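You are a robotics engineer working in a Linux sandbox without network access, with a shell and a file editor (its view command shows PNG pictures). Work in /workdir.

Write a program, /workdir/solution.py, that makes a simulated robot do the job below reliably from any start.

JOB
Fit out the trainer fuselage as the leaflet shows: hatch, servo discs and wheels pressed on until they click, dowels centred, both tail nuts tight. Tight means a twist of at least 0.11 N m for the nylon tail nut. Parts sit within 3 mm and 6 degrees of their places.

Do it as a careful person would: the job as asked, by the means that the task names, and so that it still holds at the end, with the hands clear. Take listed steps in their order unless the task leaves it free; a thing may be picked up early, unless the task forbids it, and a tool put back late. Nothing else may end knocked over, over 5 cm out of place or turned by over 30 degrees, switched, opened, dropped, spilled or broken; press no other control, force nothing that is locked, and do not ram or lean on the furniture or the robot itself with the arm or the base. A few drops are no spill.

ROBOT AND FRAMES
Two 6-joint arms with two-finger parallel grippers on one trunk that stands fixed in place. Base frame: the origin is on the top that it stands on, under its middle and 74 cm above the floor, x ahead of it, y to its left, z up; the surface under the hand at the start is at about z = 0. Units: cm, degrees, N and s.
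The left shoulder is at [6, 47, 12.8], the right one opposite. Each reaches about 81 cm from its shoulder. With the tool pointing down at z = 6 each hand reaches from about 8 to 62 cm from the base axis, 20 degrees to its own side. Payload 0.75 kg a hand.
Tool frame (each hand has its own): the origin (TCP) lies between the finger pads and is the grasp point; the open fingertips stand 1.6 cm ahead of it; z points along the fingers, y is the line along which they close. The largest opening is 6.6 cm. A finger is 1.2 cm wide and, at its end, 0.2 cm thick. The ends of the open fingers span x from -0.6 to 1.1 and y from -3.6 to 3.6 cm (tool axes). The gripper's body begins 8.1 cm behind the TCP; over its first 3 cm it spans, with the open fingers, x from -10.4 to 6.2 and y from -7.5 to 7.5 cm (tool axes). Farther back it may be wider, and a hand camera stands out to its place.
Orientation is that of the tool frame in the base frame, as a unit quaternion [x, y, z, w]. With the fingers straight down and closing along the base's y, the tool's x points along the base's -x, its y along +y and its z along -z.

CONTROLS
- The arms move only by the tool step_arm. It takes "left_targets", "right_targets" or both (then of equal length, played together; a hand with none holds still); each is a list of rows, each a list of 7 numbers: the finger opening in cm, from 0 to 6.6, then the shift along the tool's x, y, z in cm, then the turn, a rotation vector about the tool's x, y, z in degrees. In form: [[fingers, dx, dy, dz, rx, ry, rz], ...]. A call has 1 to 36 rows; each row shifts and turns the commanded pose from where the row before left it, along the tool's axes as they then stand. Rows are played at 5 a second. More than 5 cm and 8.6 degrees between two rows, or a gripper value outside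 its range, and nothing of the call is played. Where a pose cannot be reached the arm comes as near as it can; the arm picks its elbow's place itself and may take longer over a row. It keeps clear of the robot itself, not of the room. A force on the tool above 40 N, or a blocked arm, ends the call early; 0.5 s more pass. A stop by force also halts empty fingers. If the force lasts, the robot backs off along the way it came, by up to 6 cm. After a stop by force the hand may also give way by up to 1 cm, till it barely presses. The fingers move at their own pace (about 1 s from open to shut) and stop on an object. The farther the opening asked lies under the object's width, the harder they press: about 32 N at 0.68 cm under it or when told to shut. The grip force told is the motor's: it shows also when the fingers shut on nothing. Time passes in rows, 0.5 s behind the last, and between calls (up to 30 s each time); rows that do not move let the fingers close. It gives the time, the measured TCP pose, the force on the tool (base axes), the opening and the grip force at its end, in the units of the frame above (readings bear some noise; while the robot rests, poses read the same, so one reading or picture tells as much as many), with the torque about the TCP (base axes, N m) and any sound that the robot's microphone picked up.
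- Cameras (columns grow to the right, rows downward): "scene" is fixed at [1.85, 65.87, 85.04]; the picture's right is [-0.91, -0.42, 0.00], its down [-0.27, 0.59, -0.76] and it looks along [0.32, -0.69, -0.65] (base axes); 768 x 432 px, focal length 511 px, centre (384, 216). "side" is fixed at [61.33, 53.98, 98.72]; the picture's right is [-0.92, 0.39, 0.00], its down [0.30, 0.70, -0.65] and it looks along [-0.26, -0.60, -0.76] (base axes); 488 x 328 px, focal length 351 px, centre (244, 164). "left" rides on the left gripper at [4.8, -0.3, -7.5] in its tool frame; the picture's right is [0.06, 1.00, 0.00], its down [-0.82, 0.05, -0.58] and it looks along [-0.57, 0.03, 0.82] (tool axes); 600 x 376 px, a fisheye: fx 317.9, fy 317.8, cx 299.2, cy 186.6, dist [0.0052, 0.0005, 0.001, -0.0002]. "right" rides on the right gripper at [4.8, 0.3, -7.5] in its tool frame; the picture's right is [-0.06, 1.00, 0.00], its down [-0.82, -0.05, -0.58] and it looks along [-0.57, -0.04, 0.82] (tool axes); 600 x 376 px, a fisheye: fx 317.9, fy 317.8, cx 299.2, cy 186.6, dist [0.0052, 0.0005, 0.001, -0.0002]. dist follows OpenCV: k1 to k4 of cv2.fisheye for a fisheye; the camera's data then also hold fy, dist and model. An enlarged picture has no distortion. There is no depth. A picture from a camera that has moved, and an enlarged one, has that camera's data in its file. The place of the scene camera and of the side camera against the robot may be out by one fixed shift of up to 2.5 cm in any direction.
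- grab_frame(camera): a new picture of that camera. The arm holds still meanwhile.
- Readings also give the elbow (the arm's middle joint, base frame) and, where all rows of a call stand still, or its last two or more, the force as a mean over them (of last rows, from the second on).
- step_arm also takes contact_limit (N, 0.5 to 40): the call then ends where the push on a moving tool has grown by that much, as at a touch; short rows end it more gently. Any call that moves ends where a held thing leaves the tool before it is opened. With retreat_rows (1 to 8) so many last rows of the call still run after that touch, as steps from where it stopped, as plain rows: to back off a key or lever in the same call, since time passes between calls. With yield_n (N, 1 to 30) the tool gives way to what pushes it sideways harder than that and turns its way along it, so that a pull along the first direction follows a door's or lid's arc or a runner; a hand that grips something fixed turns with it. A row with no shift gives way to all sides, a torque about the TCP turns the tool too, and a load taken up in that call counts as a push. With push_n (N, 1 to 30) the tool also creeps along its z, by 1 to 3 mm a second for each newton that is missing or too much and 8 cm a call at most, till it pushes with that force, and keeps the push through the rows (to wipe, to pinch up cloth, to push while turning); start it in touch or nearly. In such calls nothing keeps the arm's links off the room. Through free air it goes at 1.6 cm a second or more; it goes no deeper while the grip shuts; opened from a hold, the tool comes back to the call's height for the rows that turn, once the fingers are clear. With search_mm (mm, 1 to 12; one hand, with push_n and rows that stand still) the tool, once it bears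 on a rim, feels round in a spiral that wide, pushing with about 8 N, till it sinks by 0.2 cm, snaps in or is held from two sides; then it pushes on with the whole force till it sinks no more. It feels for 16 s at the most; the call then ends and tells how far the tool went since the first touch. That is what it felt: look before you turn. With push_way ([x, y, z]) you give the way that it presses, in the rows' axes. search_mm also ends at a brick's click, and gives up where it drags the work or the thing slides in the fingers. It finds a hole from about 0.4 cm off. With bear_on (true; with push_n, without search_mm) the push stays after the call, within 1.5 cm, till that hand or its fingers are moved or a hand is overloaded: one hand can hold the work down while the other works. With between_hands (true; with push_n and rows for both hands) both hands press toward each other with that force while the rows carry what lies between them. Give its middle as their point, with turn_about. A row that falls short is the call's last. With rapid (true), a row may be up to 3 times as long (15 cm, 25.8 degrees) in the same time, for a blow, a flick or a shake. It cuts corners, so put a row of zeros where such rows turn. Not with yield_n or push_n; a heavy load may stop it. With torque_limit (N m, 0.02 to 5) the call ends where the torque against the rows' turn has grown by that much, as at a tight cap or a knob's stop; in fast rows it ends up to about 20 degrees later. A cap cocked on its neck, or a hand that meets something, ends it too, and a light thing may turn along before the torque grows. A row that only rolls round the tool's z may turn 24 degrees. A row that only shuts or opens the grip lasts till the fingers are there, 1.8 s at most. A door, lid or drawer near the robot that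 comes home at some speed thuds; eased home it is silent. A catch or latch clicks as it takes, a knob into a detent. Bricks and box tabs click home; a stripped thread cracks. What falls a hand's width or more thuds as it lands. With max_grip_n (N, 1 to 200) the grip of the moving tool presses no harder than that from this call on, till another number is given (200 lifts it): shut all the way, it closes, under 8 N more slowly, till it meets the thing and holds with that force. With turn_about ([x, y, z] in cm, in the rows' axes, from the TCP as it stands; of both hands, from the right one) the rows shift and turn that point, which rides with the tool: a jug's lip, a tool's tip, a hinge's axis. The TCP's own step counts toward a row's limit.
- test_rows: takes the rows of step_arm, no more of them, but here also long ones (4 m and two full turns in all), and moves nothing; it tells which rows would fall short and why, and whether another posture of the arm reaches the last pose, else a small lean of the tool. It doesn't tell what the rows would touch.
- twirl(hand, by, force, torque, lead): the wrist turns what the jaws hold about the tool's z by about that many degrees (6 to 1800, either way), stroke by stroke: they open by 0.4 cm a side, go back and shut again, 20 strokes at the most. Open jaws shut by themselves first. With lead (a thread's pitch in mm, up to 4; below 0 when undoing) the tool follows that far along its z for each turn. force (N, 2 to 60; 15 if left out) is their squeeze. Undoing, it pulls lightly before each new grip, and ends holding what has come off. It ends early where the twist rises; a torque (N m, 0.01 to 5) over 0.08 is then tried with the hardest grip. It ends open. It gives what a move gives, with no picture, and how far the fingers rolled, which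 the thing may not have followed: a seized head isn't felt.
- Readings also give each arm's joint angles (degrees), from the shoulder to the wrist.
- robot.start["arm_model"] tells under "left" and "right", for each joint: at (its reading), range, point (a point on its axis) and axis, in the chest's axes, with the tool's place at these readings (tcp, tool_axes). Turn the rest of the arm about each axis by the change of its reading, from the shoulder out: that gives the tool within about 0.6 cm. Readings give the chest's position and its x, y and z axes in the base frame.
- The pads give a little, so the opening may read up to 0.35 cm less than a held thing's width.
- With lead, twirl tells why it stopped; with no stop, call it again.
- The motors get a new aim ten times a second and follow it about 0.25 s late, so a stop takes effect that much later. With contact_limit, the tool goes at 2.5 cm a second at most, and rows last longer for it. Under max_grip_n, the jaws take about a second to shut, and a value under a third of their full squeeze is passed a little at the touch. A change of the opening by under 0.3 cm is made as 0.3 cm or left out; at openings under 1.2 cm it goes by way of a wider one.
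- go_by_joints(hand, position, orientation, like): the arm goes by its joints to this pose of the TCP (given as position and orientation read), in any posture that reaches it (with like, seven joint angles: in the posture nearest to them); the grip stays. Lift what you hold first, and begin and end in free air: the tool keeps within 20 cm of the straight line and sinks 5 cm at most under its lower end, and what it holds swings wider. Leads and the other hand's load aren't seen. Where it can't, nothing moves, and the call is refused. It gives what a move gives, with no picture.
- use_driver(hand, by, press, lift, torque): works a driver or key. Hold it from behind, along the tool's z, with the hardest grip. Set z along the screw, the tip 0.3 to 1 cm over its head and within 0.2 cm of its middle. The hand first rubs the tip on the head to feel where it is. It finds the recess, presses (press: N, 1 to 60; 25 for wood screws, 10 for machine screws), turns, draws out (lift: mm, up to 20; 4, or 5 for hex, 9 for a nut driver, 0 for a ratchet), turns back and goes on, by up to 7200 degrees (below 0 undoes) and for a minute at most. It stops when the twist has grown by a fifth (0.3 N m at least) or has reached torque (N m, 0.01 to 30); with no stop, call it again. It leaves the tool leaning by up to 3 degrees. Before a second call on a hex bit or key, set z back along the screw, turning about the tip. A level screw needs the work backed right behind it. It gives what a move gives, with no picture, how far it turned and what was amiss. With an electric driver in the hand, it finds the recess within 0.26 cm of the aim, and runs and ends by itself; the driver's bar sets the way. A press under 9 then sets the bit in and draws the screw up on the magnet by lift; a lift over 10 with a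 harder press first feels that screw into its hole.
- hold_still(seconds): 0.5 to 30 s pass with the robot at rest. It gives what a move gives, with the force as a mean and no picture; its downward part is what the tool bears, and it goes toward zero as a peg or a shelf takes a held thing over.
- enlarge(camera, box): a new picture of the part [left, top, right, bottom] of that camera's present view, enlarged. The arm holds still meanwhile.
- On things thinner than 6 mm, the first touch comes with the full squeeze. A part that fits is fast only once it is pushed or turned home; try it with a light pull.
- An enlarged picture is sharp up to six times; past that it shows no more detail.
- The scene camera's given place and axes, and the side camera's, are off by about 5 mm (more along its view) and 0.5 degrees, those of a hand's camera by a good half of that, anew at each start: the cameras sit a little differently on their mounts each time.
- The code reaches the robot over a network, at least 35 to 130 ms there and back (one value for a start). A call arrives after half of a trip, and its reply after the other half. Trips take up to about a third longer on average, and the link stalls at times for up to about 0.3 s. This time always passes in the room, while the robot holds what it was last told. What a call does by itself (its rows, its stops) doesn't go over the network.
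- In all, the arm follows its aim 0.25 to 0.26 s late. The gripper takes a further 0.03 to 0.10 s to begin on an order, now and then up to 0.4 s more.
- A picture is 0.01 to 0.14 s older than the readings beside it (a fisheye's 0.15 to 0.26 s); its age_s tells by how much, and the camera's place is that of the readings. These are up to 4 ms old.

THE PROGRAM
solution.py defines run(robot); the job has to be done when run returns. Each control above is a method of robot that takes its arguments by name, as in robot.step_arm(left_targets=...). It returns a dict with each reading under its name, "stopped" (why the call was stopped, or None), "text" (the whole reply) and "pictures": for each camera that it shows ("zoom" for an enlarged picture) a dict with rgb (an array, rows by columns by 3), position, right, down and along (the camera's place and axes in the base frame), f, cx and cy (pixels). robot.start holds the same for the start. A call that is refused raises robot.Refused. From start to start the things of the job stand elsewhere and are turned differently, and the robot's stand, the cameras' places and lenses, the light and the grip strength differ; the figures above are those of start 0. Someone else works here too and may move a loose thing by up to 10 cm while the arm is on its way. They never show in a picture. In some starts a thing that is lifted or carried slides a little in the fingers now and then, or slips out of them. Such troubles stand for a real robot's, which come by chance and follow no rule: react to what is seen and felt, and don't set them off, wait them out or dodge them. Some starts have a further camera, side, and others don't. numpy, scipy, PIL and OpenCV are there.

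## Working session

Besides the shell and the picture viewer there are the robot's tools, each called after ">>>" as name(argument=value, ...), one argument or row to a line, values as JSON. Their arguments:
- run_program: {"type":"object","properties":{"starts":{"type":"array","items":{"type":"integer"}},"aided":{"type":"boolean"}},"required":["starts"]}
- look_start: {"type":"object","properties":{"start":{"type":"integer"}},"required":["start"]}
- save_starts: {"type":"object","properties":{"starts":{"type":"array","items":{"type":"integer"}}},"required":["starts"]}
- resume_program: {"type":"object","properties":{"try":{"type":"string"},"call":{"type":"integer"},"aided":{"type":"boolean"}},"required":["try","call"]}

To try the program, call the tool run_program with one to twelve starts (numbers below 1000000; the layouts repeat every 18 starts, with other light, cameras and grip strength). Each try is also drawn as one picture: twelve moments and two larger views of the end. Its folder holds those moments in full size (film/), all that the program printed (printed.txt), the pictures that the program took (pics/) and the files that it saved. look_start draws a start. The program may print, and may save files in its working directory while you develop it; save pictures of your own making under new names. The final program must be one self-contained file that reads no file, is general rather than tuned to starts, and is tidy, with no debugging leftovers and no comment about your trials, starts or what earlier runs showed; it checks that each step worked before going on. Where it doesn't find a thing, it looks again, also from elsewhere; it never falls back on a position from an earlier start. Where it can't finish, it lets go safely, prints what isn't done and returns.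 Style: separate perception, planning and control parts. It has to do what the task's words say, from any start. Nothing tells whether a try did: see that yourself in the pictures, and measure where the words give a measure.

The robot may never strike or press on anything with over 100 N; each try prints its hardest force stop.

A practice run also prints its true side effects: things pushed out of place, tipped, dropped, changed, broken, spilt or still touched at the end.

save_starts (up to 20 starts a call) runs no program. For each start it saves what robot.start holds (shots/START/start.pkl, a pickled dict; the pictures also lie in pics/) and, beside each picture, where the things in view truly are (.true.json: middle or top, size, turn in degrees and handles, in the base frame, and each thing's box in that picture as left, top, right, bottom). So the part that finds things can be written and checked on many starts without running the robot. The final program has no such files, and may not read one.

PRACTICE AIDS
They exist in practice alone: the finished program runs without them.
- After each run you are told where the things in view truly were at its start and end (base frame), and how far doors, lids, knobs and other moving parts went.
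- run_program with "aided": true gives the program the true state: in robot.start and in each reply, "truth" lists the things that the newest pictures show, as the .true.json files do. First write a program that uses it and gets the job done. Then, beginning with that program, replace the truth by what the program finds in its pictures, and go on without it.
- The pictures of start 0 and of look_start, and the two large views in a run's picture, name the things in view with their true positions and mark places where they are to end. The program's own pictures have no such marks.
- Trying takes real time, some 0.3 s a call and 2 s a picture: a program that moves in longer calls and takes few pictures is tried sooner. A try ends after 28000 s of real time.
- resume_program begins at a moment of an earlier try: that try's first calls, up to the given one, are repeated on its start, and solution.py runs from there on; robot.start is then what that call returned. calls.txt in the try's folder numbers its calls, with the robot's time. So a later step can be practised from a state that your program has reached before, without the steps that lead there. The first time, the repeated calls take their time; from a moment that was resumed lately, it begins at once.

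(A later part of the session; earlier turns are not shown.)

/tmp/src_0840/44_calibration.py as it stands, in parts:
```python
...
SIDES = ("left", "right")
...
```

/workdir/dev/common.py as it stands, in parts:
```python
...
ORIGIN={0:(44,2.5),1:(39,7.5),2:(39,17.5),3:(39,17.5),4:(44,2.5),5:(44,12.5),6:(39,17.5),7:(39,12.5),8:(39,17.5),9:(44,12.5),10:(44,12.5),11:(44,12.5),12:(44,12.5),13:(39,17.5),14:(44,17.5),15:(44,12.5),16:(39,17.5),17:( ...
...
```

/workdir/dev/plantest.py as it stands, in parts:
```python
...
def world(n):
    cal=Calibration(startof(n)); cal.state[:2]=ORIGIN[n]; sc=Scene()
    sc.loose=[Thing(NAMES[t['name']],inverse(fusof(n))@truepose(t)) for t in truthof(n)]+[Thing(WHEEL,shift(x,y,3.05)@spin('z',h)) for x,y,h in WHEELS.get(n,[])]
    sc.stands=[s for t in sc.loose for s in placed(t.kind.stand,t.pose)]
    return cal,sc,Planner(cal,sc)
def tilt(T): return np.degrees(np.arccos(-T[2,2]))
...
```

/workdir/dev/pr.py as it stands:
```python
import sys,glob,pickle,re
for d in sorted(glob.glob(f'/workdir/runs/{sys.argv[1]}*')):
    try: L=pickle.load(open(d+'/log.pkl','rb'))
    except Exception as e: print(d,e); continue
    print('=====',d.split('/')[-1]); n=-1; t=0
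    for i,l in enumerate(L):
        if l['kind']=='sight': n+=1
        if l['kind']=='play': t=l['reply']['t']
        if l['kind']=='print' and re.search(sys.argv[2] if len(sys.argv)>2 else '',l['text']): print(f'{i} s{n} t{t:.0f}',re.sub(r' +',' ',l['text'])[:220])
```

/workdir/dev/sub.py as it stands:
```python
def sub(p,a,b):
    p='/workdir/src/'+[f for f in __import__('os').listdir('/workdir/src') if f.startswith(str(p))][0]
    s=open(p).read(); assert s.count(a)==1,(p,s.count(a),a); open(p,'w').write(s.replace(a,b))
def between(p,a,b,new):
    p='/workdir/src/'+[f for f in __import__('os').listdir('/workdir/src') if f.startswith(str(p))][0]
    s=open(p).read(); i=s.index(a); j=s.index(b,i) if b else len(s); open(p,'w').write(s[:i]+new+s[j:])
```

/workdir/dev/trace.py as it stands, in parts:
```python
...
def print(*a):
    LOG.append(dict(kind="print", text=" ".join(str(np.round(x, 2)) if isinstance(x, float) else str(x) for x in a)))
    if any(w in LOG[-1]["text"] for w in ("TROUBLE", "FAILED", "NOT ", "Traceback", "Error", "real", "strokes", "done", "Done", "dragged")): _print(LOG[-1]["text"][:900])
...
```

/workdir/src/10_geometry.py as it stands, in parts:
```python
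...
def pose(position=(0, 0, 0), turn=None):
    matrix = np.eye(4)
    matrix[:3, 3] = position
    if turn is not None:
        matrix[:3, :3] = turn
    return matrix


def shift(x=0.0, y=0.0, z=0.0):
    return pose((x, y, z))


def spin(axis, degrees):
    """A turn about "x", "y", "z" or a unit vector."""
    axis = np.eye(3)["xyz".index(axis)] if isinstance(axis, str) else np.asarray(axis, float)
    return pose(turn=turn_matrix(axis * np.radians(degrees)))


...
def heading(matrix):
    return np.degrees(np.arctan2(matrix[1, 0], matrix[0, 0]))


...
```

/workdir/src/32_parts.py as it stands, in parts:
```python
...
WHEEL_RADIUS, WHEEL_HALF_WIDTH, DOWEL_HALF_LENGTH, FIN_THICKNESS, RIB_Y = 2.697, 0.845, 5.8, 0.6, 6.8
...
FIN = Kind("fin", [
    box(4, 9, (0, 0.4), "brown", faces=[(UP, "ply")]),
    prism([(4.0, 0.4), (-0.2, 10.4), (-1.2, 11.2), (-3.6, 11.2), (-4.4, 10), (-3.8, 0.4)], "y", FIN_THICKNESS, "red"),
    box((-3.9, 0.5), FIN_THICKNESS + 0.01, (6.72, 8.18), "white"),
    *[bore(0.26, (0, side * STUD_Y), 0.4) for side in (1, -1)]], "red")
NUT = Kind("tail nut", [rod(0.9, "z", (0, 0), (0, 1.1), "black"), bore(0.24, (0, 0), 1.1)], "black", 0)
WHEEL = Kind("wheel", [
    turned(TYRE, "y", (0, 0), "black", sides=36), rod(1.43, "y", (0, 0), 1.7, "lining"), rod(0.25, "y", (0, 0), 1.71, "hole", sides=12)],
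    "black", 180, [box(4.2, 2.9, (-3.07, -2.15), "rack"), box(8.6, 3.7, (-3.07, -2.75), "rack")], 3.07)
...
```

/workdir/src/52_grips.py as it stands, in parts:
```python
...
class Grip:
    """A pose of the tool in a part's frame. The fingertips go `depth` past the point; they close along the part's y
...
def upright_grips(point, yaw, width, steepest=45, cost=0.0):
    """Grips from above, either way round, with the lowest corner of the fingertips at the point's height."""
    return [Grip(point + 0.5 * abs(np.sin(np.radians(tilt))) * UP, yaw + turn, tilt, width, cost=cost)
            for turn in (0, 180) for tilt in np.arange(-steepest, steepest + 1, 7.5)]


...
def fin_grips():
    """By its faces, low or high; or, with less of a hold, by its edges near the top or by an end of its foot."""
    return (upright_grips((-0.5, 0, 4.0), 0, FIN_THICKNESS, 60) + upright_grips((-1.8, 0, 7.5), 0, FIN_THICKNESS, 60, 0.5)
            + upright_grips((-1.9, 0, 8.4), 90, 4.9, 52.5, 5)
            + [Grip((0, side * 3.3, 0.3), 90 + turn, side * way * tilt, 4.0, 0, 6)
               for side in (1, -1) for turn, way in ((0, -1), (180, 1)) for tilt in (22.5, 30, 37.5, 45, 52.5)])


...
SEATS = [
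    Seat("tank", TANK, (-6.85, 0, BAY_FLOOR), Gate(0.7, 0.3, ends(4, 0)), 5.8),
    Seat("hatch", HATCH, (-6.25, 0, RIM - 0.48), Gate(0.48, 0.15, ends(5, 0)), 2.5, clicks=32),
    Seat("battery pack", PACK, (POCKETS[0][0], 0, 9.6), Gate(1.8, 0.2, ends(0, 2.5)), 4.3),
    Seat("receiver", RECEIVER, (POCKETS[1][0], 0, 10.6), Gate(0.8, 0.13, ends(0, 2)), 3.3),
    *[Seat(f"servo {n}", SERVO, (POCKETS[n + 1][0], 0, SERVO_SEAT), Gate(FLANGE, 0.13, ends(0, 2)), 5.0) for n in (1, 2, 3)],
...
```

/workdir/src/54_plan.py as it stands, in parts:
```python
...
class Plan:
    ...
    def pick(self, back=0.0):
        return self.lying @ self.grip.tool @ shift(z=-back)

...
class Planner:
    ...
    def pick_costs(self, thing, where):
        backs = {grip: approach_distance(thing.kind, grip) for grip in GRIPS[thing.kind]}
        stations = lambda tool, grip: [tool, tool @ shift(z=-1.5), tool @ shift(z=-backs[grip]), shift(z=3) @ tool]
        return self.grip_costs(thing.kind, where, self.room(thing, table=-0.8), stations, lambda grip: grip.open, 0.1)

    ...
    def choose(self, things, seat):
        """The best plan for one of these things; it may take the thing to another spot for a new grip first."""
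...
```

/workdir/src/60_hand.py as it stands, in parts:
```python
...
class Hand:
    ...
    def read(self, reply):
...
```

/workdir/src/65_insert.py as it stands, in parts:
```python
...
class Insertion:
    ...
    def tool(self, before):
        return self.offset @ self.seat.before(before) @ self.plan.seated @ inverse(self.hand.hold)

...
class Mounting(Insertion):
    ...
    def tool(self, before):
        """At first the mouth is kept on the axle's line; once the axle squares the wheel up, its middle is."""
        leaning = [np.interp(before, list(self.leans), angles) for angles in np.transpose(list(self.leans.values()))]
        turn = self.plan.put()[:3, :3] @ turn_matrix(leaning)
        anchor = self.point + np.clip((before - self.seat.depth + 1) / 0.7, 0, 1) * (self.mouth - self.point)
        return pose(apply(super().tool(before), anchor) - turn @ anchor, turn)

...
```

```bash
cd /workdir && cat dev/plantest.py dev/x3.py dev/trace.py dev/starts.py build.sh; cat src/32_parts.py
```

```text
exec(open('/workdir/dev/common.py').read())
KN={k.name:k for k in KIT}
WHEELS={6:[(13,18,-12),(21,16,-12)],7:[(12,24,-25),(20,20,-25)],0:[(13,26,22),(21,29,22)],1:[(5,26,23),(13,29,23)],2:[(12,18,37),(19,24,37)],3:[(14,27,-21),(6,30,-21)],4:[(16,26,153),(24,22,153)],5:[(7,28,29),(14,32,29)],9:[(13,20,21),(21,24,21)],10:[(7,30,-4),(15.6,29.4,-4)],11:[(12,15,5),(21,16,5)],13:[(13,18,-12),(21,16,-12)],14:[(14,18,10),(23,19,10)]}
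def world(n):
    cal=Calibration(startof(n)); cal.state[:2]=ORIGIN[n]; sc=Scene()
    sc.loose=[Thing(NAMES[t['name']],inverse(fusof(n))@truepose(t)) for t in truthof(n)]+[Thing(WHEEL,shift(x,y,3.05)@spin('z',h)) for x,y,h in WHEELS.get(n,[])]
    sc.stands=[s for t in sc.loose for s in placed(t.kind.stand,t.pose)]
    return cal,sc,Planner(cal,sc)
def tilt(T): return np.degrees(np.arccos(-T[2,2]))
if __name__=='__main__':
  for n in map(int,sys.argv[1:]):
    cal,sc,pl=world(n); o=[]; t0=time.time(); tr=0
    for seat in SEATS:
        for k in range(3):
            things=[t for t in sc.loose if t.kind is seat.kind]
            if not things: break
            p=pl.choose(things,seat)
            if p is None: o.append(seat.name+" NONE"); break
            T=p.seated@p.grip.tool; t1=time.time()
            try: r=pl.route(p.side,cal.joints(p.side,shift(z=2.5)@p.pick()),cal.joints(p.side,p.seat.before(p.seat.clear)@T),np.vstack([hand_balls(p.grip.width),moved_balls(inverse(p.grip.tool),SKINS[seat.kind])]),p.thing)
            except Trouble: o.append('NOROUTE')
            tr+=time.time()-t1
            o.append(f"{seat.name[:2]}{'' if p.seat is seat else '>'}{p.side[0].upper()}{tilt(T):.0f}:{p.cost:.0f}"); p.thing.pose=p.seated; sc.traces.append(Thing(seat.kind,p.lying))
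            if p.seat is seat: sc.loose.remove(p.thing); sc.fitted.append(p.thing); break
    print(n,ORIGIN[n],' '.join(o),f'{time.time()-t0:.0f}s/{tr:.0f}s',flush=True)
TIME_LIMIT = 1900
def experiment(robot):
    n = start_number(robot)
    job = Job(robot); job.survey()
    todo = {5: (16, 17), 2: (16, 17, 12), 6: (12, 13, 16), 1: (12, 13, 14, 15), 3: (12, 13, 14, 15), 0: (12, 13, 14, 15), 11: (12, 13, 14, 15)}.get(n, (10, 11, 16, 17))
    for i in todo:
        try: job.do_step(SEATS[i]); print(SEATS[i].name, "done at", job.hands["left"].reply["t"], job.hands["right"].reply["t"])
        except Trouble as e: print(SEATS[i].name, "FAILED", e); break
    job.clear_hands()


# ---------------------------------------------------------------- development trace
import pickle, time, traceback
np.set_printoptions(precision=2, suppress=True, linewidth=220)
LOG = []
def _wrap(cls, name, after):
    inner = getattr(cls, name)
    def outer(self, *a, **k):
        r = inner(self, *a, **k)
        after(self, r, *a, **k)
        return r
    setattr(cls, name, outer)
def _caller(n=3):
    return "/".join(f.name for f in traceback.extract_stack()[-n - 6:-2] if f.name not in ("outer", "<lambda>", "_caller", "<module>"))
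_hand_play = Hand.play
def _play(h, poses, **k):
    try: _hand_play(h, poses, **k)
    finally:
        LOG.append(dict(kind="play", by=_caller(), side=h.side, n=len(poses), options=k, joints=h.joints, aim=h.arm.solve(poses[-1] if poses else h.command), ways=h.ways.copy(),
                    tool=h.tool, fingers=h.fingers, reply={a: b for a, b in h.reply.items() if a != "pictures"}))
Hand.play = _play
def _homed(h, r, goal, way, before, *a, **k):
    LOG.append(dict(kind="homed", miss=h.miss(pose(-before * way) @ goal, (0.3, 0, 1.6)), t=h.reply["t"]))
_wrap(Hand, "creep", _homed)
_sight_init = Sight.__init__
def _init(self, cal, side, data, opening):
    _sight_init(self, cal, side, data, opening)
    self.number = sum(l["kind"] == "sight" for l in LOG)
    LOG.append(dict(kind="sight", by=_caller(), side=side, number=self.number, data={**data, "rgb": cv2.imencode(".png", data["rgb"])[1]}, opening=opening,
                    state=cal.state.copy(), covariance=cal.covariance.copy(), camera=self.camera, truth=list(TRUTH)))
Sight.__init__ = _init
_fit = fit
def fit(pictures, solids, guess, covariance, others=(), count=450):
    r = _fit(pictures, solids, guess, covariance, others, count)
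    by = _caller()
    if "candidates" not in by and "notice" not in by:
        name = next((k.name for k in [FUSELAGE, *KIT] if k.solids is solids), "fingers")
        LOG.append(dict(kind="fit", by=by, name=name, guess=guess, prior=covariance, pose=r.pose, covariance=r.covariance, quality=r.quality, count=r.count,
                        surprise=r.surprise, sight=sum(l["kind"] == "sight" for l in LOG) - 1))
    return r
_print = print
def print(*a):
    LOG.append(dict(kind="print", text=" ".join(str(np.round(x, 2)) if isinstance(x, float) else str(x) for x in a)))
    if any(w in LOG[-1]["text"] for w in ("TROUBLE", "FAILED", "NOT ", "Traceback", "Error", "real", "strokes", "done", "Done", "dragged")): _print(LOG[-1]["text"][:900])
import io, base64, zlib
CALLS = [0]
class Counted:
    def __init__(self, robot): self.robot, self.start, self.Refused = robot, robot.start, robot.Refused
    def __getattr__(self, name):
        def call(**k):
            CALLS[0] += 1
            r = getattr(self.robot, name)(**k)
            if name not in ("step_arm", "enlarge", "go_by_joints"):
                LOG.append(dict(kind="call", name=name, args=k, reply={a: b for a, b in r.items() if a != "pictures"}))
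            if r.get("truth"): TRUTH[:] = r["truth"]
            return r
        return call
TRUTH = []
def _shared():
    return {**{k.name: k for k in KIT}, **{"seat " + s.name: s for s in SEATS}}
def checkpoint(job, name):
    out = io.BytesIO(); p = pickle.Pickler(out); ids = {id(v): k for k, v in _shared().items()}; ids[id(job.robot)] = "robot"
    p.persistent_id = lambda o: ids.get(id(o)) or ("class " + o.__name__ if isinstance(o, type) and globals().get(o.__name__) is o and o.__module__ == __name__ else None)
    replies = {h: h.reply for h in job.hands.values()}
    for h in replies: h.reply = {a: b for a, b in h.reply.items() if a != "pictures"}
    p.dump(job)
    LOG.append(dict(kind="checkpoint", name=name, call=CALLS[0], data=zlib.compress(out.getvalue())))
def restore(robot, data=None):
    u = pickle.Unpickler(io.BytesIO(zlib.decompress(data or base64.b64decode(CHECKPOINT)))); shared = {**_shared(), "robot": robot}
    u.persistent_load = lambda k: globals()[k[6:]] if k.startswith("class ") else shared[k]
    return u.load()
_fit_part = Job.fit_part
def _checked(job, seat):
    checkpoint(job, seat.name)
    return _fit_part(job, seat)
Job.fit_part = _checked
_run = run
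def run(robot):
    began = time.time()
    import threading, ctypes
    me, done = threading.get_ident(), threading.Event()
    def watchdog():
        last, since = None, time.time()
        while not done.wait(5):
            if CALLS[0] != last: last, since = CALLS[0], time.time()
            if time.time() - began > globals().get("TIME_LIMIT", 900) or time.time() - since > 300:
                ctypes.pythonapi.PyThreadState_SetAsyncExc(ctypes.c_ulong(me), ctypes.py_object(TimeoutError))
    threading.Thread(target=watchdog, daemon=True).start()
    CALLS[0] = globals().get("FIRST_CALL", 0)
    try:
        globals().get("experiment", _run)(Counted(robot))
    except Exception:
        print(traceback.format_exc()[-700:])
    done.set()
    print("real", round(time.time() - began), "cpu", round(time.process_time()))
    pickle.dump(LOG, open("log.pkl", "wb"))
_hand_send = Hand.send
def _send(h, joints):
    before = h.joints.copy()
    try: _hand_send(h, joints)
    finally: LOG.append(dict(kind="send", by=_caller(), side=h.side, aim=joints, before=before, joints=h.joints.copy(), ways=h.ways.copy(), bias=h.bias.copy(), lag=h.lag(joints, h.ways), tool=h.tool, t=h.reply["t"], force=h.reply[h.side + "_force"]))
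Hand.send = _send
STARTS = {(np.float64(53.3), np.float64(71.9), np.float64(85.9)): 3, (np.float64(-16.6), np.float64(52.2), np.float64(93.0)): 8, (np.float64(7.1), np.float64(56.3), np.float64(94.8)): 5, (np.float64(59.0), np.float64(47.2), np.float64(98.7)): 17, (np.float64(58.1), np.float64(65.7), np.float64(84.4)): 9, (np.float64(-48.1), np.float64(67.3), np.float64(97.8)): 2, (np.float64(-12.4), np.float64(53.0), np.float64(98.1)): 11, (np.float64(33.0), np.float64(72.5), np.float64(84.7)): 13, (np.float64(-28.7), np.float64(66.4), np.float64(119.5)): 6, (np.float64(62.0), np.float64(50.9), np.float64(100.0)): 14, (np.float64(-22.8), np.float64(45.9), np.float64(101.2)): 7, (np.float64(1.8), np.float64(65.9), np.float64(85.0)): 0, (np.float64(-32.2), np.float64(66.7), np.float64(72.2)): 10, (np.float64(-8.8), np.float64(90.2), np.float64(117.2)): 15, (np.float64(60.7), np.float64(68.5), np.float64(78.3)): 12, (np.float64(-11.0), np.float64(62.8), np.float64(88.4)): 16, (np.float64(-5.7), np.float64(70.9), np.float64(72.4)): 4, (np.float64(-7.7), np.float64(64.0), np.float64(85.2)): 1}
def start_number(robot):
    return min(STARTS.items(), key=lambda kv: np.linalg.norm(np.array(kv[0]) - robot.start['pictures']['scene']['position']))[1]
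#!/bin/sh
# usage: build.sh [dev files...]
cd /workdir && cat src/*.py "$@" > solution.py && python -m py_compile solution.py && wc -l solution.py


class Kind:
    """A sort of thing. Its frame lies under its middle, x forward; it looks the same after `period` degrees about z.
    `mark` is the colour by which it is first noticed; `stand` is what it is laid out on, at the height `raised`;
    `fallen` are the other ways in which it can lie on the table."""

    def __init__(self, name, solids, mark, period=360, stand=(), raised=0.0, fallen=()):
        self.name, self.solids, self.mark, self.period = name, solids, COLOUR_NAMES.index(mark), period
        self.stand, self.rests = stand, [shift(z=raised), *fallen]
        self.points = np.vstack([solid.points for solid in solids])
        self.centre = (self.points.min(0) + self.points.max(0)) / 2
        self.radius = np.linalg.norm(self.points - self.centre, axis=1).max()
        self.marked_area = max(ConvexHull(solid.points[:, :2]).volume for solid in solids if solid.colour == mark)


def mirrored(outline):
    return [(x, side * y) for x, y in outline for side in (1, -1)]


def bore(radius, centre, top):
    return rod(radius, "z", centre, (top - 0.1, top + 0.004), "hole", sides=16)


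SHAFT_Y, SHAFT_TOP, FLANGE = 1.0, 4.2, 2.62
WHEEL_RADIUS, WHEEL_HALF_WIDTH, DOWEL_HALF_LENGTH, FIN_THICKNESS, RIB_Y = 2.697, 0.845, 5.8, 0.6, 6.8
TYRE = [(radius, side * y) for radius, y in ((WHEEL_RADIUS, 0), (2.61, 0.46), (2.34, 0.76), (2.07, WHEEL_HALF_WIDTH)) for side in (1, -1)]

FUSELAGE = Kind("fuselage", fuselage_shape(), "red")
TANK = Kind("tank", [
    box(8.6, 4, (0, 3.8), "cream", 0.6), rod(0.87, "x", (0, 2.38), (4.3, 4.8), "black"),
    prism([(2.41, 0), (1.01, 0.8), (1.01, -0.8)], "z", (3.7, 3.804), "red"),
    *[rod(0.16, "x", (y, 2.35), (4.3, 5.6), "brass", sides=8) for y in (0.4, -0.4)]], "cream")
HATCH = Kind("hatch", [
    box(12.4, 8, (0.48, 0.96), "red", 0.18), box(3.4, 1.6, (0.7, 2.2), "white", 0.26),
    box(10.8, 6.9, (0, 0.48), "ply", traced=False)], "red", 180)
PACK = Kind("battery pack", [box(3, 5.2, (0, 2.8), "yellow", 0.37)], "yellow", 180)
RECEIVER = Kind("receiver", [box(2.8, 4.5, (0, 1.8), "slate", 0.18), box(2.2, 3.8, (1.7, 1.82), "white")], "white", 180)
SERVO = Kind("servo", [
    box(2, 4, (0, 3.6), "blue", 0.15), box(1.9, 5.4, (FLANGE, 2.83), "blue"), rod(0.8, "z", (0, SHAFT_Y), (3.5, 3.8), "blue"),
    turned([(0.26, 3.8), (0.26, 4.12), (0.2, SHAFT_TOP)], "z", (0, SHAFT_Y), "brass", sides=12)], "blue")
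DISC = Kind("servo disc", [
    turned([(1.16, 0.38), (1.2, 0.42), (1.2, 0.8), (1.16, 0.84)], "z", (0, 0), "white", sides=32),
    rod(0.6, "z", (0, 0), (0, 0.38), "white"), turned([(0.3, 0.84), (0.24, 0.92)], "z", (0, 0), "steel", sides=16)], "white", 0)
DOWEL = Kind("dowel", [
    turned([(0.22, -DOWEL_HALF_LENGTH), (0.3, -5.68), (0.3, 5.68), (0.22, DOWEL_HALF_LENGTH)], "y", (0, 0), "beech", sides=12)],
    "beech", 180, [box(2, (side * 3, side * 4.1), (-1.9, -0.1), "rack") for side in (1, -1)] + [box(3.3, 8.2, (-1.9, -1.6), "rack")],
    1.9, [shift(z=0.3)])
TAILPLANE = Kind("tailplane", [
    prism(mirrored([(4.0, 0), (1.8, 12), (0.6, 13), (-2.8, 13), (-3.6, 12.2)]), "z", (0, 0.6), "white"),
    *[box((-3.5, 1.7), (side * 8.6, side * 11.4), (0.5, 0.604), "red") for side in (1, -1)],
    *[bore(0.26, (0, side * STUD_Y), 0.6) for side in (1, -1)]], "white", 360,
    [box(7, (side * RIB_Y - 0.5, side * RIB_Y + 0.5), (-1.8, 0), "rack") for side in (1, -1)] + [box(7, 14, (-1.8, -1.5), "rack")],
    1.8, [shift()])
FIN = Kind("fin", [
    box(4, 9, (0, 0.4), "brown", faces=[(UP, "ply")]),
    prism([(4.0, 0.4), (-0.2, 10.4), (-1.2, 11.2), (-3.6, 11.2), (-4.4, 10), (-3.8, 0.4)], "y", FIN_THICKNESS, "red"),
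    box((-3.9, 0.5), FIN_THICKNESS + 0.01, (6.72, 8.18), "white"),
    *[bore(0.26, (0, side * STUD_Y), 0.4) for side in (1, -1)]], "red")
NUT = Kind("tail nut", [rod(0.9, "z", (0, 0), (0, 1.1), "black"), bore(0.24, (0, 0), 1.1)], "black", 0)
WHEEL = Kind("wheel", [
    turned(TYRE, "y", (0, 0), "black", sides=36), rod(1.43, "y", (0, 0), 1.7, "lining"), rod(0.25, "y", (0, 0), 1.71, "hole", sides=12)],
    "black", 180, [box(4.2, 2.9, (-3.07, -2.15), "rack"), box(8.6, 3.7, (-3.07, -2.75), "rack")], 3.07)


PADS = shift(0.3, 0, 1.2)


def finger_shape(opening):
    """Both fingers in the tool's frame."""
    root = [(-1.93, 0.49, -3.2), (1.73, 0.28, -3.2), (-2.1, 2.3, -3.2), (1.78, 2.36, -3.2)]
    tip = [(x, y, 1.6) for x in (-0.14, 0.87) for y in (-0.016, 0.15)]
    bulge = [(-2.57, 0.67, -5), (-2.57, 2.7, -5), (2.62, 0.8, -4.45), (2.62, 2.63, -4.45), (2.8, 0.8, -5.2), (2.8, 2.7, -5.2)]
    bulge += [(x, y, -8) for x in (-2, 2) for y in (0.45, 2.7)]
    return [Solid([(x, side * (y + opening / 2), z) for x, y, z in points], "black")
            for side in (1, -1) for points in (root + tip, root + bulge)]


def gripper_shape():
    """The gripper behind the fingers: rail, camera and its stalk, motor, the block on its back, and the wrist."""
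    rail = prism([(-1.9, -8), (1.9, -8), (-3, -10.4), (2.8, -10.4)], "y", 15, "black")
    extents = [((2.8, 6.2), 2.8, (-10.4, -7.9)), ((-4, 1.5), 3.6, (-17, -10)), ((-10.6, -4), 4.8, (-14, -9.7)), (8, 8, (-24, -14))]
    return [rail] + [box(*extent, "black") for extent in extents]
```

```bash
cd /workdir && cat > /tmp/e1.py <<'EOF'
exec(open('/workdir/dev/sub.py').read())
sub(52,'''    """By its faces, low or high; or, with less of a hold, by its edges near the top or by an end of its foot."""
    return (upright_grips((-0.5, 0, 4.0), 0, FIN_THICKNESS, 60) + upright_grips((-1.8, 0, 7.5), 0, FIN_THICKNESS, 60, 0.5)
            + upright_grips((-1.9, 0, 8.4), 90, 4.9, 52.5, 5)
            + [Grip((0, side * 3.3, 0.3), 90 + turn, side * way * tilt, 4.0, 0, 6)
               for side in (1, -1) for turn, way in ((0, -1), (180, 1)) for tilt in (22.5, 30, 37.5, 45, 52.5)])
''','''    """By its faces, at one of three heights; or, with less of a hold, by an end of its foot."""
    return ([grip for x, z, cost in ((-0.5, 4, 0), (-1.8, 7.5, 0.5), (-2, 9.6, 1.5))
             for grip in upright_grips((x, 0, z), 0, FIN_THICKNESS, 60, cost)]
            + [Grip((0, side * 3.3, 0.3), 90 + turn, side * way * tilt, 4.0, 0, 4)
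               for side in (1, -1) for turn, way in ((0, -1), (180, 1)) for tilt in (22.5, 30, 37.5, 45, 52.5)])
''')
EOF
python /tmp/e1.py && ./build.sh dev/trace.py && cat dev/common.py | head -40 && cat > /tmp/fin1.py <<'EOF'
exec(open('/workdir/dev/plantest.py').read().split("if __name__")[0])
for n in range(18):
    cal,sc,pl=world(n)
    f=[t for t in sc.loose if t.kind is FIN]
    print(n, ORIGIN[n], [(t.pose[:2,3].round(1), round(heading(t.pose))) for t in f])
cal,sc,pl=world(0)
fin=[t for t in sc.loose if t.kind is FIN][0]
sc.loose=[t for t in sc.loose if t.kind in (FIN,NUT,WHEEL)]
fin.pose=shift(5.8,-15.3)@spin('z',-111)
p=pl.choose([fin],SEATS[13]); print(p and (p.cost,p.side,p.seat.name,p.grip.tool[:3,3],tilt(p.pick())))
pc=pl.pick_costs(fin,fin.pose)
for s in SIDES: print(s,np.round(pc[s][0],1))
EOF
python /tmp/fin1.py
```

```text
2451 solution.py
import sys,glob,pickle,time,json,os
from PIL import Image
for f in sorted(glob.glob('/workdir/src/*.py')): exec(compile(open(f).read(),f,'exec'))
np.set_printoptions(precision=2,suppress=True,linewidth=220)
def draw(pic,solids,others=(),col=(255,0,255),img=None,count=900):
    img=pic.rgb.copy() if img is None else img
    o=Outline(pic,list(solids)+placed(others,np.eye(4),False),count)
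    for p,k in zip(o.pixels,o.known):
        x,y=np.rint(p).astype(int); img[y,x]=col if k else (0,255,255)
    return img
def sheet(ims,out,cols=3,scale=1,rot=True):
    if os.path.exists(out): os.remove(out)
    ims=[np.ascontiguousarray(i[::-1,::-1]) if rot else i for i in ims]
    h=max(i.shape[0] for i in ims); w=max(i.shape[1] for i in ims); rows=(len(ims)+cols-1)//cols
    M=np.zeros((rows*h,cols*w,3),np.uint8)
    for k,i in enumerate(ims): M[k//cols*h:k//cols*h+i.shape[0],k%cols*w:k%cols*w+i.shape[1]]=i
    if scale!=1: M=cv2.resize(M,None,fx=scale,fy=scale,interpolation=cv2.INTER_AREA)
    Image.fromarray(M).save(out)
class NS(dict):
    __getattr__=dict.__getitem__
def rtool(r,h): return pose(r[h+'_position'],Rotation.from_quat(r[h+'_orientation']).as_matrix())
def bundle(build,P,sig,pics,poses,widths,pose_doubt=(1,3),others=None,prior_poses=None,verbose=True):
    "poses: camera<-model for each picture (list of lists of pictures allowed)"
    P=NS(P); P0=dict(P); names=[n for n in P if sig.get(n,sig['*'])>0]; sg=np.array([sig.get(n,sig['*']) for n in names]); poses=list(poses)
    for width in widths:
        sol=build(P); base=[s.points for s in sol]; off=np.r_[0,np.cumsum([len(b) for b in base])]; B=np.vstack(base)
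        D=np.array([(np.vstack([s.points for s in build(NS({**P,n:P[n]+1e-4}))])-B)/1e-4 for n in names])
        A=[];E=[];W=[]
        for k,(pl,T) in enumerate(zip(pics,poses)):
            pl=pl if isinstance(pl,list) else [pl]; Js=[];es=[];ws=[]
            for pic in pl:
                o=Outline(pic,placed(sol,T)+(placed(others[k],np.eye(4),False) if others else []),1500)
                if len(o.points)<5: continue
                d=D[:,off[o.source[:,0]]+o.source[:,1]]*(1-o.share)[:,None]+D[:,off[o.source[:,0]]+o.source[:,2]]*o.share[:,None]
                Jp=np.einsum('nij,ij->in',d,o.gradient()@T[:3,:3]); sc=1 if width<4 else 2
                Js.append(np.c_[Jp,o.jacobian()]); es.append(Evidence(o,int(3*width/sc+3),sc)); ws.append(o.weight)
            ev=es[0]; ev.offsets,ev.scores=np.vstack([e.offsets for e in es]),np.vstack([e.scores for e in es])
            A.append(np.vstack(Js)); E.append(ev); W.append(np.concatenate(ws))
        n=len(names); N=n+6*len(pics); x=np.zeros(N)
        for it in range(6):
0 (44, 2.5) [(array([ 15.1, -17.2]), -32)]
1 (39, 7.5) [(array([ 10.2, -18. ]), 4)]
2 (39, 17.5) [(array([  7.1, -10.5]), 10)]
3 (39, 17.5) [(array([19.8,  0.9]), 34)]
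4 (44, 2.5) [(array([  6.3, -17.2]), -21)]
5 (44, 12.5) [(array([ 13.3, -13.8]), -3)]
6 (39, 17.5) [(array([  8.6, -14.5]), 37)]
7 (39, 12.5) [(array([  5.6, -12.9]), 14)]
8 (39, 17.5) [(array([20.3, -4.4]), -3)]
9 (44, 12.5) [(array([ 17.8, -15.8]), -21)]
10 (44, 12.5) [(array([11.9, -0.1]), -25)]
11 (44, 12.5) [(array([ 10. , -10.2]), 2)]
12 (44, 12.5) [(array([ 14.5, -11.1]), -1)]
13 (39, 17.5) [(array([ 12.2, -16. ]), 4)]
14 (44, 17.5) [(array([  8.6, -11.9]), 7)]
15 (44, 12.5) [(array([ 11.5, -17. ]), 6)]
16 (39, 17.5) [(array([13.2, -8.6]), 21)]
17 (44, 12.5) [(array([  9.3, -13.7]), 21)]
(np.float64(7.8477218458569515), 'left', 'spot', array([-2.34,  0.  , 11.38]), np.float64(22.500000000000036))
left [inf inf inf inf inf inf inf inf inf inf inf inf inf inf inf inf inf inf inf inf inf inf inf inf inf inf inf inf inf inf inf inf inf inf inf inf inf inf inf inf inf inf inf inf inf inf inf inf inf inf inf inf inf inf
 inf inf inf inf inf inf inf inf inf inf inf inf inf inf inf inf inf inf inf inf inf inf inf inf inf 5.3 inf inf inf inf inf inf inf inf inf inf inf inf inf inf inf inf inf inf inf inf inf inf inf inf inf inf inf inf
 inf inf inf inf inf inf inf inf inf inf inf inf inf inf]
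right [inf inf inf inf inf inf inf inf inf inf inf inf inf inf inf inf inf inf inf inf inf inf inf inf inf inf inf inf inf inf inf inf inf inf inf inf inf inf inf inf inf inf inf inf inf inf inf inf inf inf inf inf inf inf
 inf inf inf inf inf inf inf inf inf inf inf inf inf inf inf inf inf inf inf inf inf inf inf inf inf inf inf inf inf inf inf inf inf inf inf inf inf inf inf inf inf inf inf inf inf inf inf inf inf inf inf inf inf inf
 inf inf inf inf inf inf inf inf inf inf inf inf inf inf]
```

```bash
cd /workdir && python dev/pr.py 030_start0 'fin|TROUBLE' | head -40; cat src/50_room.py; ls tries 2>/dev/null | tail -3; ls
```

```text
===== 030_start0
152 s22 t168 fin grip miss [ 0.07 -0.39 0.54] width -0.32 tilt 30.89 left 31.3
154 s22 t169 fin TROUBLE it slipped out of the fingers at [ 15.08 -17.48 7.82] from [ 14.78 -17.33 5.82]
164 s24 t183 fin TROUBLE it is not where it was at [ 10.92 -20.28 5.68] from [ 10.92 -20.28 5.68]
168 s25 t185 fin FAILED no grip reaches both the part and its place


# ======================================================================================================
# PLANNING: room to move
# ======================================================================================================
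def skin(solids, spacing, margin=0.0):
    """Balls (x, y, z, radius) spread over the surface of solids."""
    points = []
    for solid in solids:
        for corners in solid.points[ConvexHull(solid.points).simplices]:
            n = int(1.5 * np.linalg.norm(corners - np.roll(corners, 1, 0), axis=1).max() / spacing) + 1
            points.append(np.array([(i, j, n - i - j) for i in range(n + 1) for j in range(n + 1 - i)]) @ corners / n)
    points = np.vstack(points)
    points = points[np.argsort(-np.linalg.norm(points - points.mean(0), axis=1))]
    points = points[np.unique(np.floor(points / spacing), axis=0, return_index=True)[1]]
    return np.c_[points, np.full(len(points), margin)]


def moved_balls(matrix, balls):
    return np.c_[apply(matrix, balls[:, :3]), balls[:, 3]]


FINGER_BALLS = np.vstack([skin(finger_shape(0)[:1], 0.55), skin(finger_shape(0)[1:2], 1.2)])
FINGER_BALLS[:, 3] = 0.03 * (1.6 - FINGER_BALLS[:, 2])
BODY_BALLS = skin(gripper_shape(), 1.5, 0.4)
FINE_FINGER_BALLS, FINE_BODY_BALLS = skin(finger_shape(0)[:2], 0.3, 0.06), skin(gripper_shape(), 0.45)


def hand_balls(opening, finger=FINGER_BALLS):
    finger = finger + [0, opening / 2, 0, 0]
    return np.vstack([finger, finger * [1, -1, 1, 1]])


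def arm_balls(links):
    """The upper arm and the forearm, from the frames of the joints."""
    shoulder, elbow, wrist = links[[1, 2, 4], :3, 3]
    knuckle = shoulder + links[1, :3, 2] * (links[1, :3, 2] @ (elbow - shoulder))
    housing = [point + side * links[1, :3, 1] for point in (knuckle, elbow) for side in (2, -2)]
    return np.c_[np.vstack([np.linspace(shoulder, knuckle, 7)[3:], housing, np.linspace(elbow, wrist, 8)]), np.full(16, 4.2)]


class Room:
    """Solids to keep clear of."""

    def __init__(self, solids):
        self.solids = [solid.prepare() for solid in solids]
        self.low = np.array([solid.points.min(0) for solid in self.solids])
        self.high = np.array([solid.points.max(0) for solid in self.solids])

    def gap(self, balls, most):
        """The least distance between balls and solids, as far as it is less than `most`."""
        points, radii = balls[:, :3], balls[:, 3]
        low, high = (points - radii[:, None]).min(0), (points + radii[:, None]).max(0)
        apart = np.linalg.norm(np.maximum(np.maximum(self.low - high, low - self.high), 0), axis=1)
        for index in np.argsort(apart):
            if apart[index] >= max(most, 1e-6):
                break
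            beyond = np.maximum(self.low[index] - points, points - self.high[index])
            boxed = np.maximum(beyond, 0)
            boxed = np.sqrt(np.einsum("ij,ij->i", boxed, boxed))
            near = np.nonzero(boxed - radii < max(most, 1e-6))[0]
            if len(near):
                planes = self.solids[index].planes
                distance = (points[near] @ planes[:, :3].T + planes[:, 3]).max(1)
                most = min(most, (np.where(boxed[near] > 0, np.maximum(distance, boxed[near]), distance) - radii[near]).min())
        return most

    def hand_gap(self, tool, opening, most):
        return self.gap(moved_balls(tool, BODY_BALLS), self.gap(moved_balls(tool, hand_balls(opening)), most))
__pycache__
body.py
build.sh
dev
devlib.py
montage.py
pics
runs
shots
solution.py
src
start0
v
```

```bash
cd /workdir && cat src/46_scene.py src/30_shapes.py
```

```text
# ======================================================================================================
# PERCEPTION: the things on the bench, and what one picture tells about them
# ======================================================================================================
KIT = {TANK: 1, HATCH: 1, PACK: 1, RECEIVER: 1, SERVO: 3, DISC: 3, DOWEL: 2, TAILPLANE: 1, FIN: 1, NUT: 2, WHEEL: 2}
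BENCH = [solid.prepare() for solid in bench_shape()]
OVERHEAD = [solid for solid in FUSELAGE.solids if solid.points[:, 2].min() > 2.5]


class Thing:
    def __init__(self, kind, where, merit=1.0):
        self.kind, self.pose, self.merit = kind, where, merit

    @property
    def centre(self):
        return apply(self.pose, self.kind.centre)

    @property
    def raised(self):
        return apply(self.pose, self.kind.points)[:, 2].min() > 0.2

    def solids(self):
        return placed(self.kind.solids, self.pose)

    def leeway(self, centimetres, degrees):
        """The covariance of its pose if it may have shifted and turned that much on the table."""
        return doubt([centimetres, centimetres, 0.03], [0.3, 0.3, degrees if self.kind.period else 0.1], pose(self.centre))

    def footprint(self):
        return cv2.convexHull(apply(self.pose, self.kind.points)[:, :2].astype(np.float32))

    def overlaps(self, other):
        if np.linalg.norm(self.centre - other.centre) > self.kind.radius + other.kind.radius:
            return False
        first, second = self.footprint(), other.footprint()
        return cv2.intersectConvexConvex(first, second)[0] > 0.15 * min(cv2.contourArea(first), cv2.contourArea(second))


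class Scene:
    def __init__(self):
        self.loose, self.fitted, self.stands, self.traces = [], [], [], []

    def solids(self, without=None, stands=True):
        things = [thing for thing in self.loose + self.fitted if thing is not without]
        return self.stands * stands + [solid for thing in things for solid in thing.solids()]

    def missing(self, kind):
        return KIT[kind] - sum(thing.kind is kind for thing in self.loose + self.fitted)

    def on_stand(self, thing):
        return any((solid.planes @ [*thing.centre[:2], 0.15, 1]).max() < 0.2 for solid in self.stands)

    def merit(self, thing):
        """Bigger things go first; those that come on stands are likelier to lie raised where there is one."""
        odd = thing.kind.stand and self.stands and self.on_stand(thing) != thing.raised
        return thing.merit * thing.kind.radius ** 0.15 * (0.7 if odd else 1)

    def adopt(self, candidates):
        """Takes the likeliest of these for the things that are missing; each place is explained only once."""
        for thing in sorted(candidates, key=self.merit, reverse=True):
            if self.missing(thing.kind) and not any(thing.overlaps(other) for other in self.loose):
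                self.loose.append(thing)
                if thing.raised and not self.on_stand(thing):
                    self.stands += placed(thing.kind.stand, thing.pose)


class Sight:
    """A picture from a hand's camera."""

    def __init__(self, calibration, side, data, opening):
        self.calibration, self.side, self.picture, self.opening = calibration, side, Picture(data), opening
        self.joints = calibration.arms[side].solve(self.picture.camera @ inverse(calibration.drawn_mounts[side]))
        calibration.arrive(side, self.joints)
        self.carried = []

    @property
    def camera(self):
        return self.calibration.tool(self.side, self.joints) @ self.calibration.mount(self.side)

    def hand(self):
        """The fingers and their load, in the camera's frame."""
        return placed(finger_shape(self.opening) + self.carried, inverse(self.calibration.mount(self.side)))

    def colouring(self, hiding=()):
        return Colouring(self.picture, self.camera, self.hand() + placed(hiding, inverse(self.camera)))

    def shows(self, thing):
        """Whether a thing lies in the picture, hidden neither by the hand nor by the fuselage."""
        points = apply(inverse(self.camera) @ thing.pose, thing.kind.points[::1 + len(thing.kind.points) // 30])
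        depth = cast(self.hand() + placed(FUSELAGE.solids, inverse(self.camera)), points)[0]
        return np.mean(self.picture.contains(self.picture.project(points), 5) & (depth > 0.99)) > 0.9

    def teach(self, effect, solids, guess, noise, others, least):
        prior = self.calibration.spread(effect) + noise
        found = fit([self.picture], solids, guess, prior, others)
        good = found.quality > least and found.count > 60 and found.surprise < 6.5
        if good:
            self.calibration.learn(effect, guess, prior, found)
        return good

    def fix_on_fingers(self):
        guess = inverse(self.calibration.mount(self.side))
        return self.teach(self.calibration.finger_effect(self.side), finger_shape(self.opening), guess, doubt(0.03, 0.1), [], 0.5)

    def fix_on_fuselage(self, others=(), least=0.45):
        effect, guess = self.calibration.scene_effect(self.side, self.joints), inverse(self.camera)
        return self.teach(effect, FUSELAGE.solids, guess, doubt(0.02, 0.06), self.hand() + placed(others, guess), least)

    def measure(self, thing, covariance, others=()):
        """Fits a thing that is not held; `covariance` is that of its pose, in the fuselage's frame."""
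        view = inverse(self.camera)
        prior = carried(covariance, view) + self.calibration.spread(self.calibration.scene_effect(self.side, self.joints))
        found = fit([self.picture], thing.kind.solids, view @ thing.pose, prior,
                    self.hand() + placed(FUSELAGE.solids + list(others), view), 300)
        found.pose, found.covariance = self.camera @ found.pose, carried(found.covariance, self.camera)
        return found

    def measure_held(self, kind, hold, along, about, others):
        """Fits a held thing whose pose in the tool's frame may be off along the pads and about the line between them."""
        mount, covariance = self.calibration.mount(self.side), doubt([along, 0.1, along], [2, about, 2], PADS)
        found = fit([self.picture], kind.solids, inverse(mount) @ hold, carried(covariance, inverse(mount)),
                    self.hand() + placed(FUSELAGE.solids + list(others), inverse(self.camera)))
        found.pose = mount @ found.pose
        return found

    def find_held(self, kind, hold, others):
        """Fits a held thing, allowing for more of a slide and of a swivel the less well it fits."""
        held = self.measure_held(kind, hold, 0.15, 2.5, others)
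        for enough, along, about in ((0.85, 0.5, 8), (0.5, 1.0, 20)):
            if held.quality < enough:
                slid = self.measure_held(kind, hold, along, about, others)
                held = slid if slid.quality > max(held.quality + 0.06, 0.5) else held
        support = lambda found: (found.quality - 0.45) * found.count
        for _ in range(4 if held.quality < 0.62 else 0):
            pitched = [PADS @ spin("y", pitch) @ inverse(PADS) @ held.pose for pitch in (-8, -6, -4, -2, 2, 4, 6, 8)]
            best = max((self.measure_held(kind, guess, 0.1, 1, others) for guess in pitched), key=support)
            if support(best) < max(support(held), 0) + 5:
                break
            held = best
        return held

    def candidates(self, kinds, as_laid_out=False):
        """What may be things of these kinds on the table."""
        colouring, found = self.colouring(OVERHEAD), []
        for kind in kinds:
            for rest in kind.rests[:1] if as_laid_out else kind.rests:
                tried = []
                for score, where in notice(kind, rest, colouring):
                    thing, turn = Thing(kind, where), heading(where @ inverse(rest))
                    if any(np.linalg.norm(thing.centre - at) < 0.8 and abs(wrap(turn - way, kind.period or 1)) < 30 for at, way in tried):
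                        continue
                    tried.append((thing.centre, turn))
                    seen = self.measure(thing, thing.leeway(0.3, 6))
                    if seen.quality > 0.5 and score * seen.quality > 0.3:
                        found.append(Thing(kind, seen.pose, score * seen.quality))
        return found

# The fuselage's frame: origin on the table under the firewall, x towards the nose, y to the aircraft's left.
RIM, TRAY, BAY_FLOOR, TAIL_SEAT = 13.0, 11.4, 8.2, 13.2
POCKETS = ((-16.0, 1.55, 2.65), (-21.0, 1.45, 2.3), (-25.5, 1.05, 2.05), (-29.9, 1.05, 2.05), (-34.3, 1.05, 2.05))
DOWEL_HOLES, DOWEL_HEIGHT = (-13.4, -37.6), 12.1
STUD_X, STUD_Y, STUD_TOP = -55.35, 3.3, 15.43
AXLE_X, AXLE_Z, COLLAR_Y, AXLE_END = -9.5, 4.0, 8.8, 11.0
END_WALL, BACK_WALL, TAPE_LINE = -76.5, -30.5, 26.0


def fuselage_shape():
    tray = dict(z=(TRAY - 0.5, TRAY), colour="brown", faces=[(UP, "ply")])
    solids = [box(x, 7.2, (6, RIM), "ply") for x in ((-0.5, 0), (-12.5, -12), (-39, -38.5))]
    front = -12.5
    for x, half_length, half_width in POCKETS:
        solids.append(box((x + half_length, front), 7.2, **tray))
        front = x - half_length
        solids += [box((front, x + half_length), (side * half_width, side * 3.6), **tray) for side in (1, -1)]
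    solids += [
        box((-38.5, front), 7.2, **tray),
        box((-23.5, -12.5), 7.2, (6, 9.9), "foam", traced=False),
        box((-38.5, -23.5), 7.2, (6, 6.4), "foam", traced=False),
        box((-12, -0.5), 7.2, (6, BAY_FLOOR), "ply"),
        box((-2.5, -2.0), 4.3, (BAY_FLOOR, 8.9), "black"),
        box((-11.7, -11.2), 4.3, (BAY_FLOOR, 8.9), "black"),
        Solid([(x, side * y, z) for x, y, heights in ((-39, 4, (6, RIM)), (-59.3, 0.9, (11, 12.92)))
               for side in (1, -1) for z in heights], "red"),
        box((STUD_X - 3, STUD_X + 3), 9.04, (12.92, TAIL_SEAT), "ply"),
        box((-45.5, -1.5), 10.95, (0, 0.8), "brown"),
        rod(1.4, "z", (2.2, 0), (9, 14.4), "steel", sides=12, traced=False),
        box((0, 5.7), 3.6, (8, 11), "steel", traced=False),
        turned([(1.8, 5.7), (1.7, 6.85), (1.2, 8), (0.1, 9.2)], "x", (0, 10), "red", sides=16),
        prism([(y, edge * z) for y, z in ((-10.5, 0.1), (-7, 0.9), (7, 0.9), (10.5, 0.1)) for edge in (1, -1)], "x", 0.7, "black",
              traced=False).moved(shift(6.33, 0, 10) @ spin("x", -17)),
    ]
    for x in (-4.0, -32.5):
        solids.append(box((x - 0.75, x + 0.75), 8.0, (0.8, 6), "brown"))
        solids += [box((x - 0.75, x + 0.75), (side * 4.02, side * 5.19), (0.8, 8.48), "brown") for side in (1, -1)]
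    for side in (1, -1):
        outward = np.array([0, side, 0])
        leg = (AXLE_X - 1.1, AXLE_X + 1.1)
        solids += [
            box((-39, 0), (side * 3.6, side * 4.01), (6, RIM), "ply", faces=[(outward, "white"), (-outward, "lining")]),
            box((-39, 0), (side * 4.0, side * 4.015), (8.72, 10.62), "red"),
            box((-39, 0), (side * 4.0, side * 4.015), (7.88, 8.32), "navy"),
            box((-5.23, -2.0), (side * 2.12, side * 2.63), (BAY_FLOOR, 8.9), "black"),
            box((-11.7, -8.46), (side * 2.12, side * 2.63), (BAY_FLOOR, 8.9), "black"),
            turned([(0.2, TAIL_SEAT), (0.2, STUD_TOP - 0.15), (0.11, STUD_TOP)], "z", (STUD_X, side * STUD_Y), "steel", sides=12),
            prism([(side * 3.5, 6.08), (side * 8.5, 5.11), (side * 8.5, 4.8), (side * 3.5, 5.77)], "x", leg, "steel"),
            box(leg, (side * 8.2, side * 8.5), (2.99, 5.11), "steel"),
            rod(0.47, "y", (AXLE_X, AXLE_Z), (side * 8.5, side * COLLAR_Y), "steel", sides=16),
            turned([(0.19, side * COLLAR_Y), (0.19, side * (AXLE_END - 0.15)), (0.11, side * AXLE_END)], "y", (AXLE_X, AXLE_Z),
                   "steel", sides=12),
        ]
        solids += [rod(0.35, "y", (x, DOWEL_HEIGHT), (side * 3.595, side * 4.015), "hole") for x in DOWEL_HOLES]
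    return solids


def bench_shape():
    """The table, the walls, the leaflets on their shelves and the other kit beyond the tape."""
    leaflet = [(-13.75, 10.65), (-26.2, 38.3), (BACK_WALL, 38.3), (BACK_WALL, 10.65)]
    return [
        box((-90, 90), (-50, 70), (-9, 0), "mat"), box((-99, END_WALL), (-50, 90), (0, 120), "lining"),
        box((-90, 90), (-50, BACK_WALL), (0, 120), "lining"), prism(leaflet, "x", (-58.5, -16.5), "white"),
        box((-59.1, -15.85), (BACK_WALL, -13.3), (9.3, 10.65), "ply"), prism(leaflet, "x", (35, 80), "white"),
        *[box((x - 0.6, x + 0.6), (BACK_WALL, -15.1), (0, 9.3), "ply") for x in (-57.5, -17.5)],
        box((35, 80), (BACK_WALL, -13.3), (0, 10.65), "ply"), box((TAPE_LINE + 2.5, 80), (-14, 22), (0, 4), "beech"),
        box((34, 80), (-14, 22), (0, 9), "black")]
```

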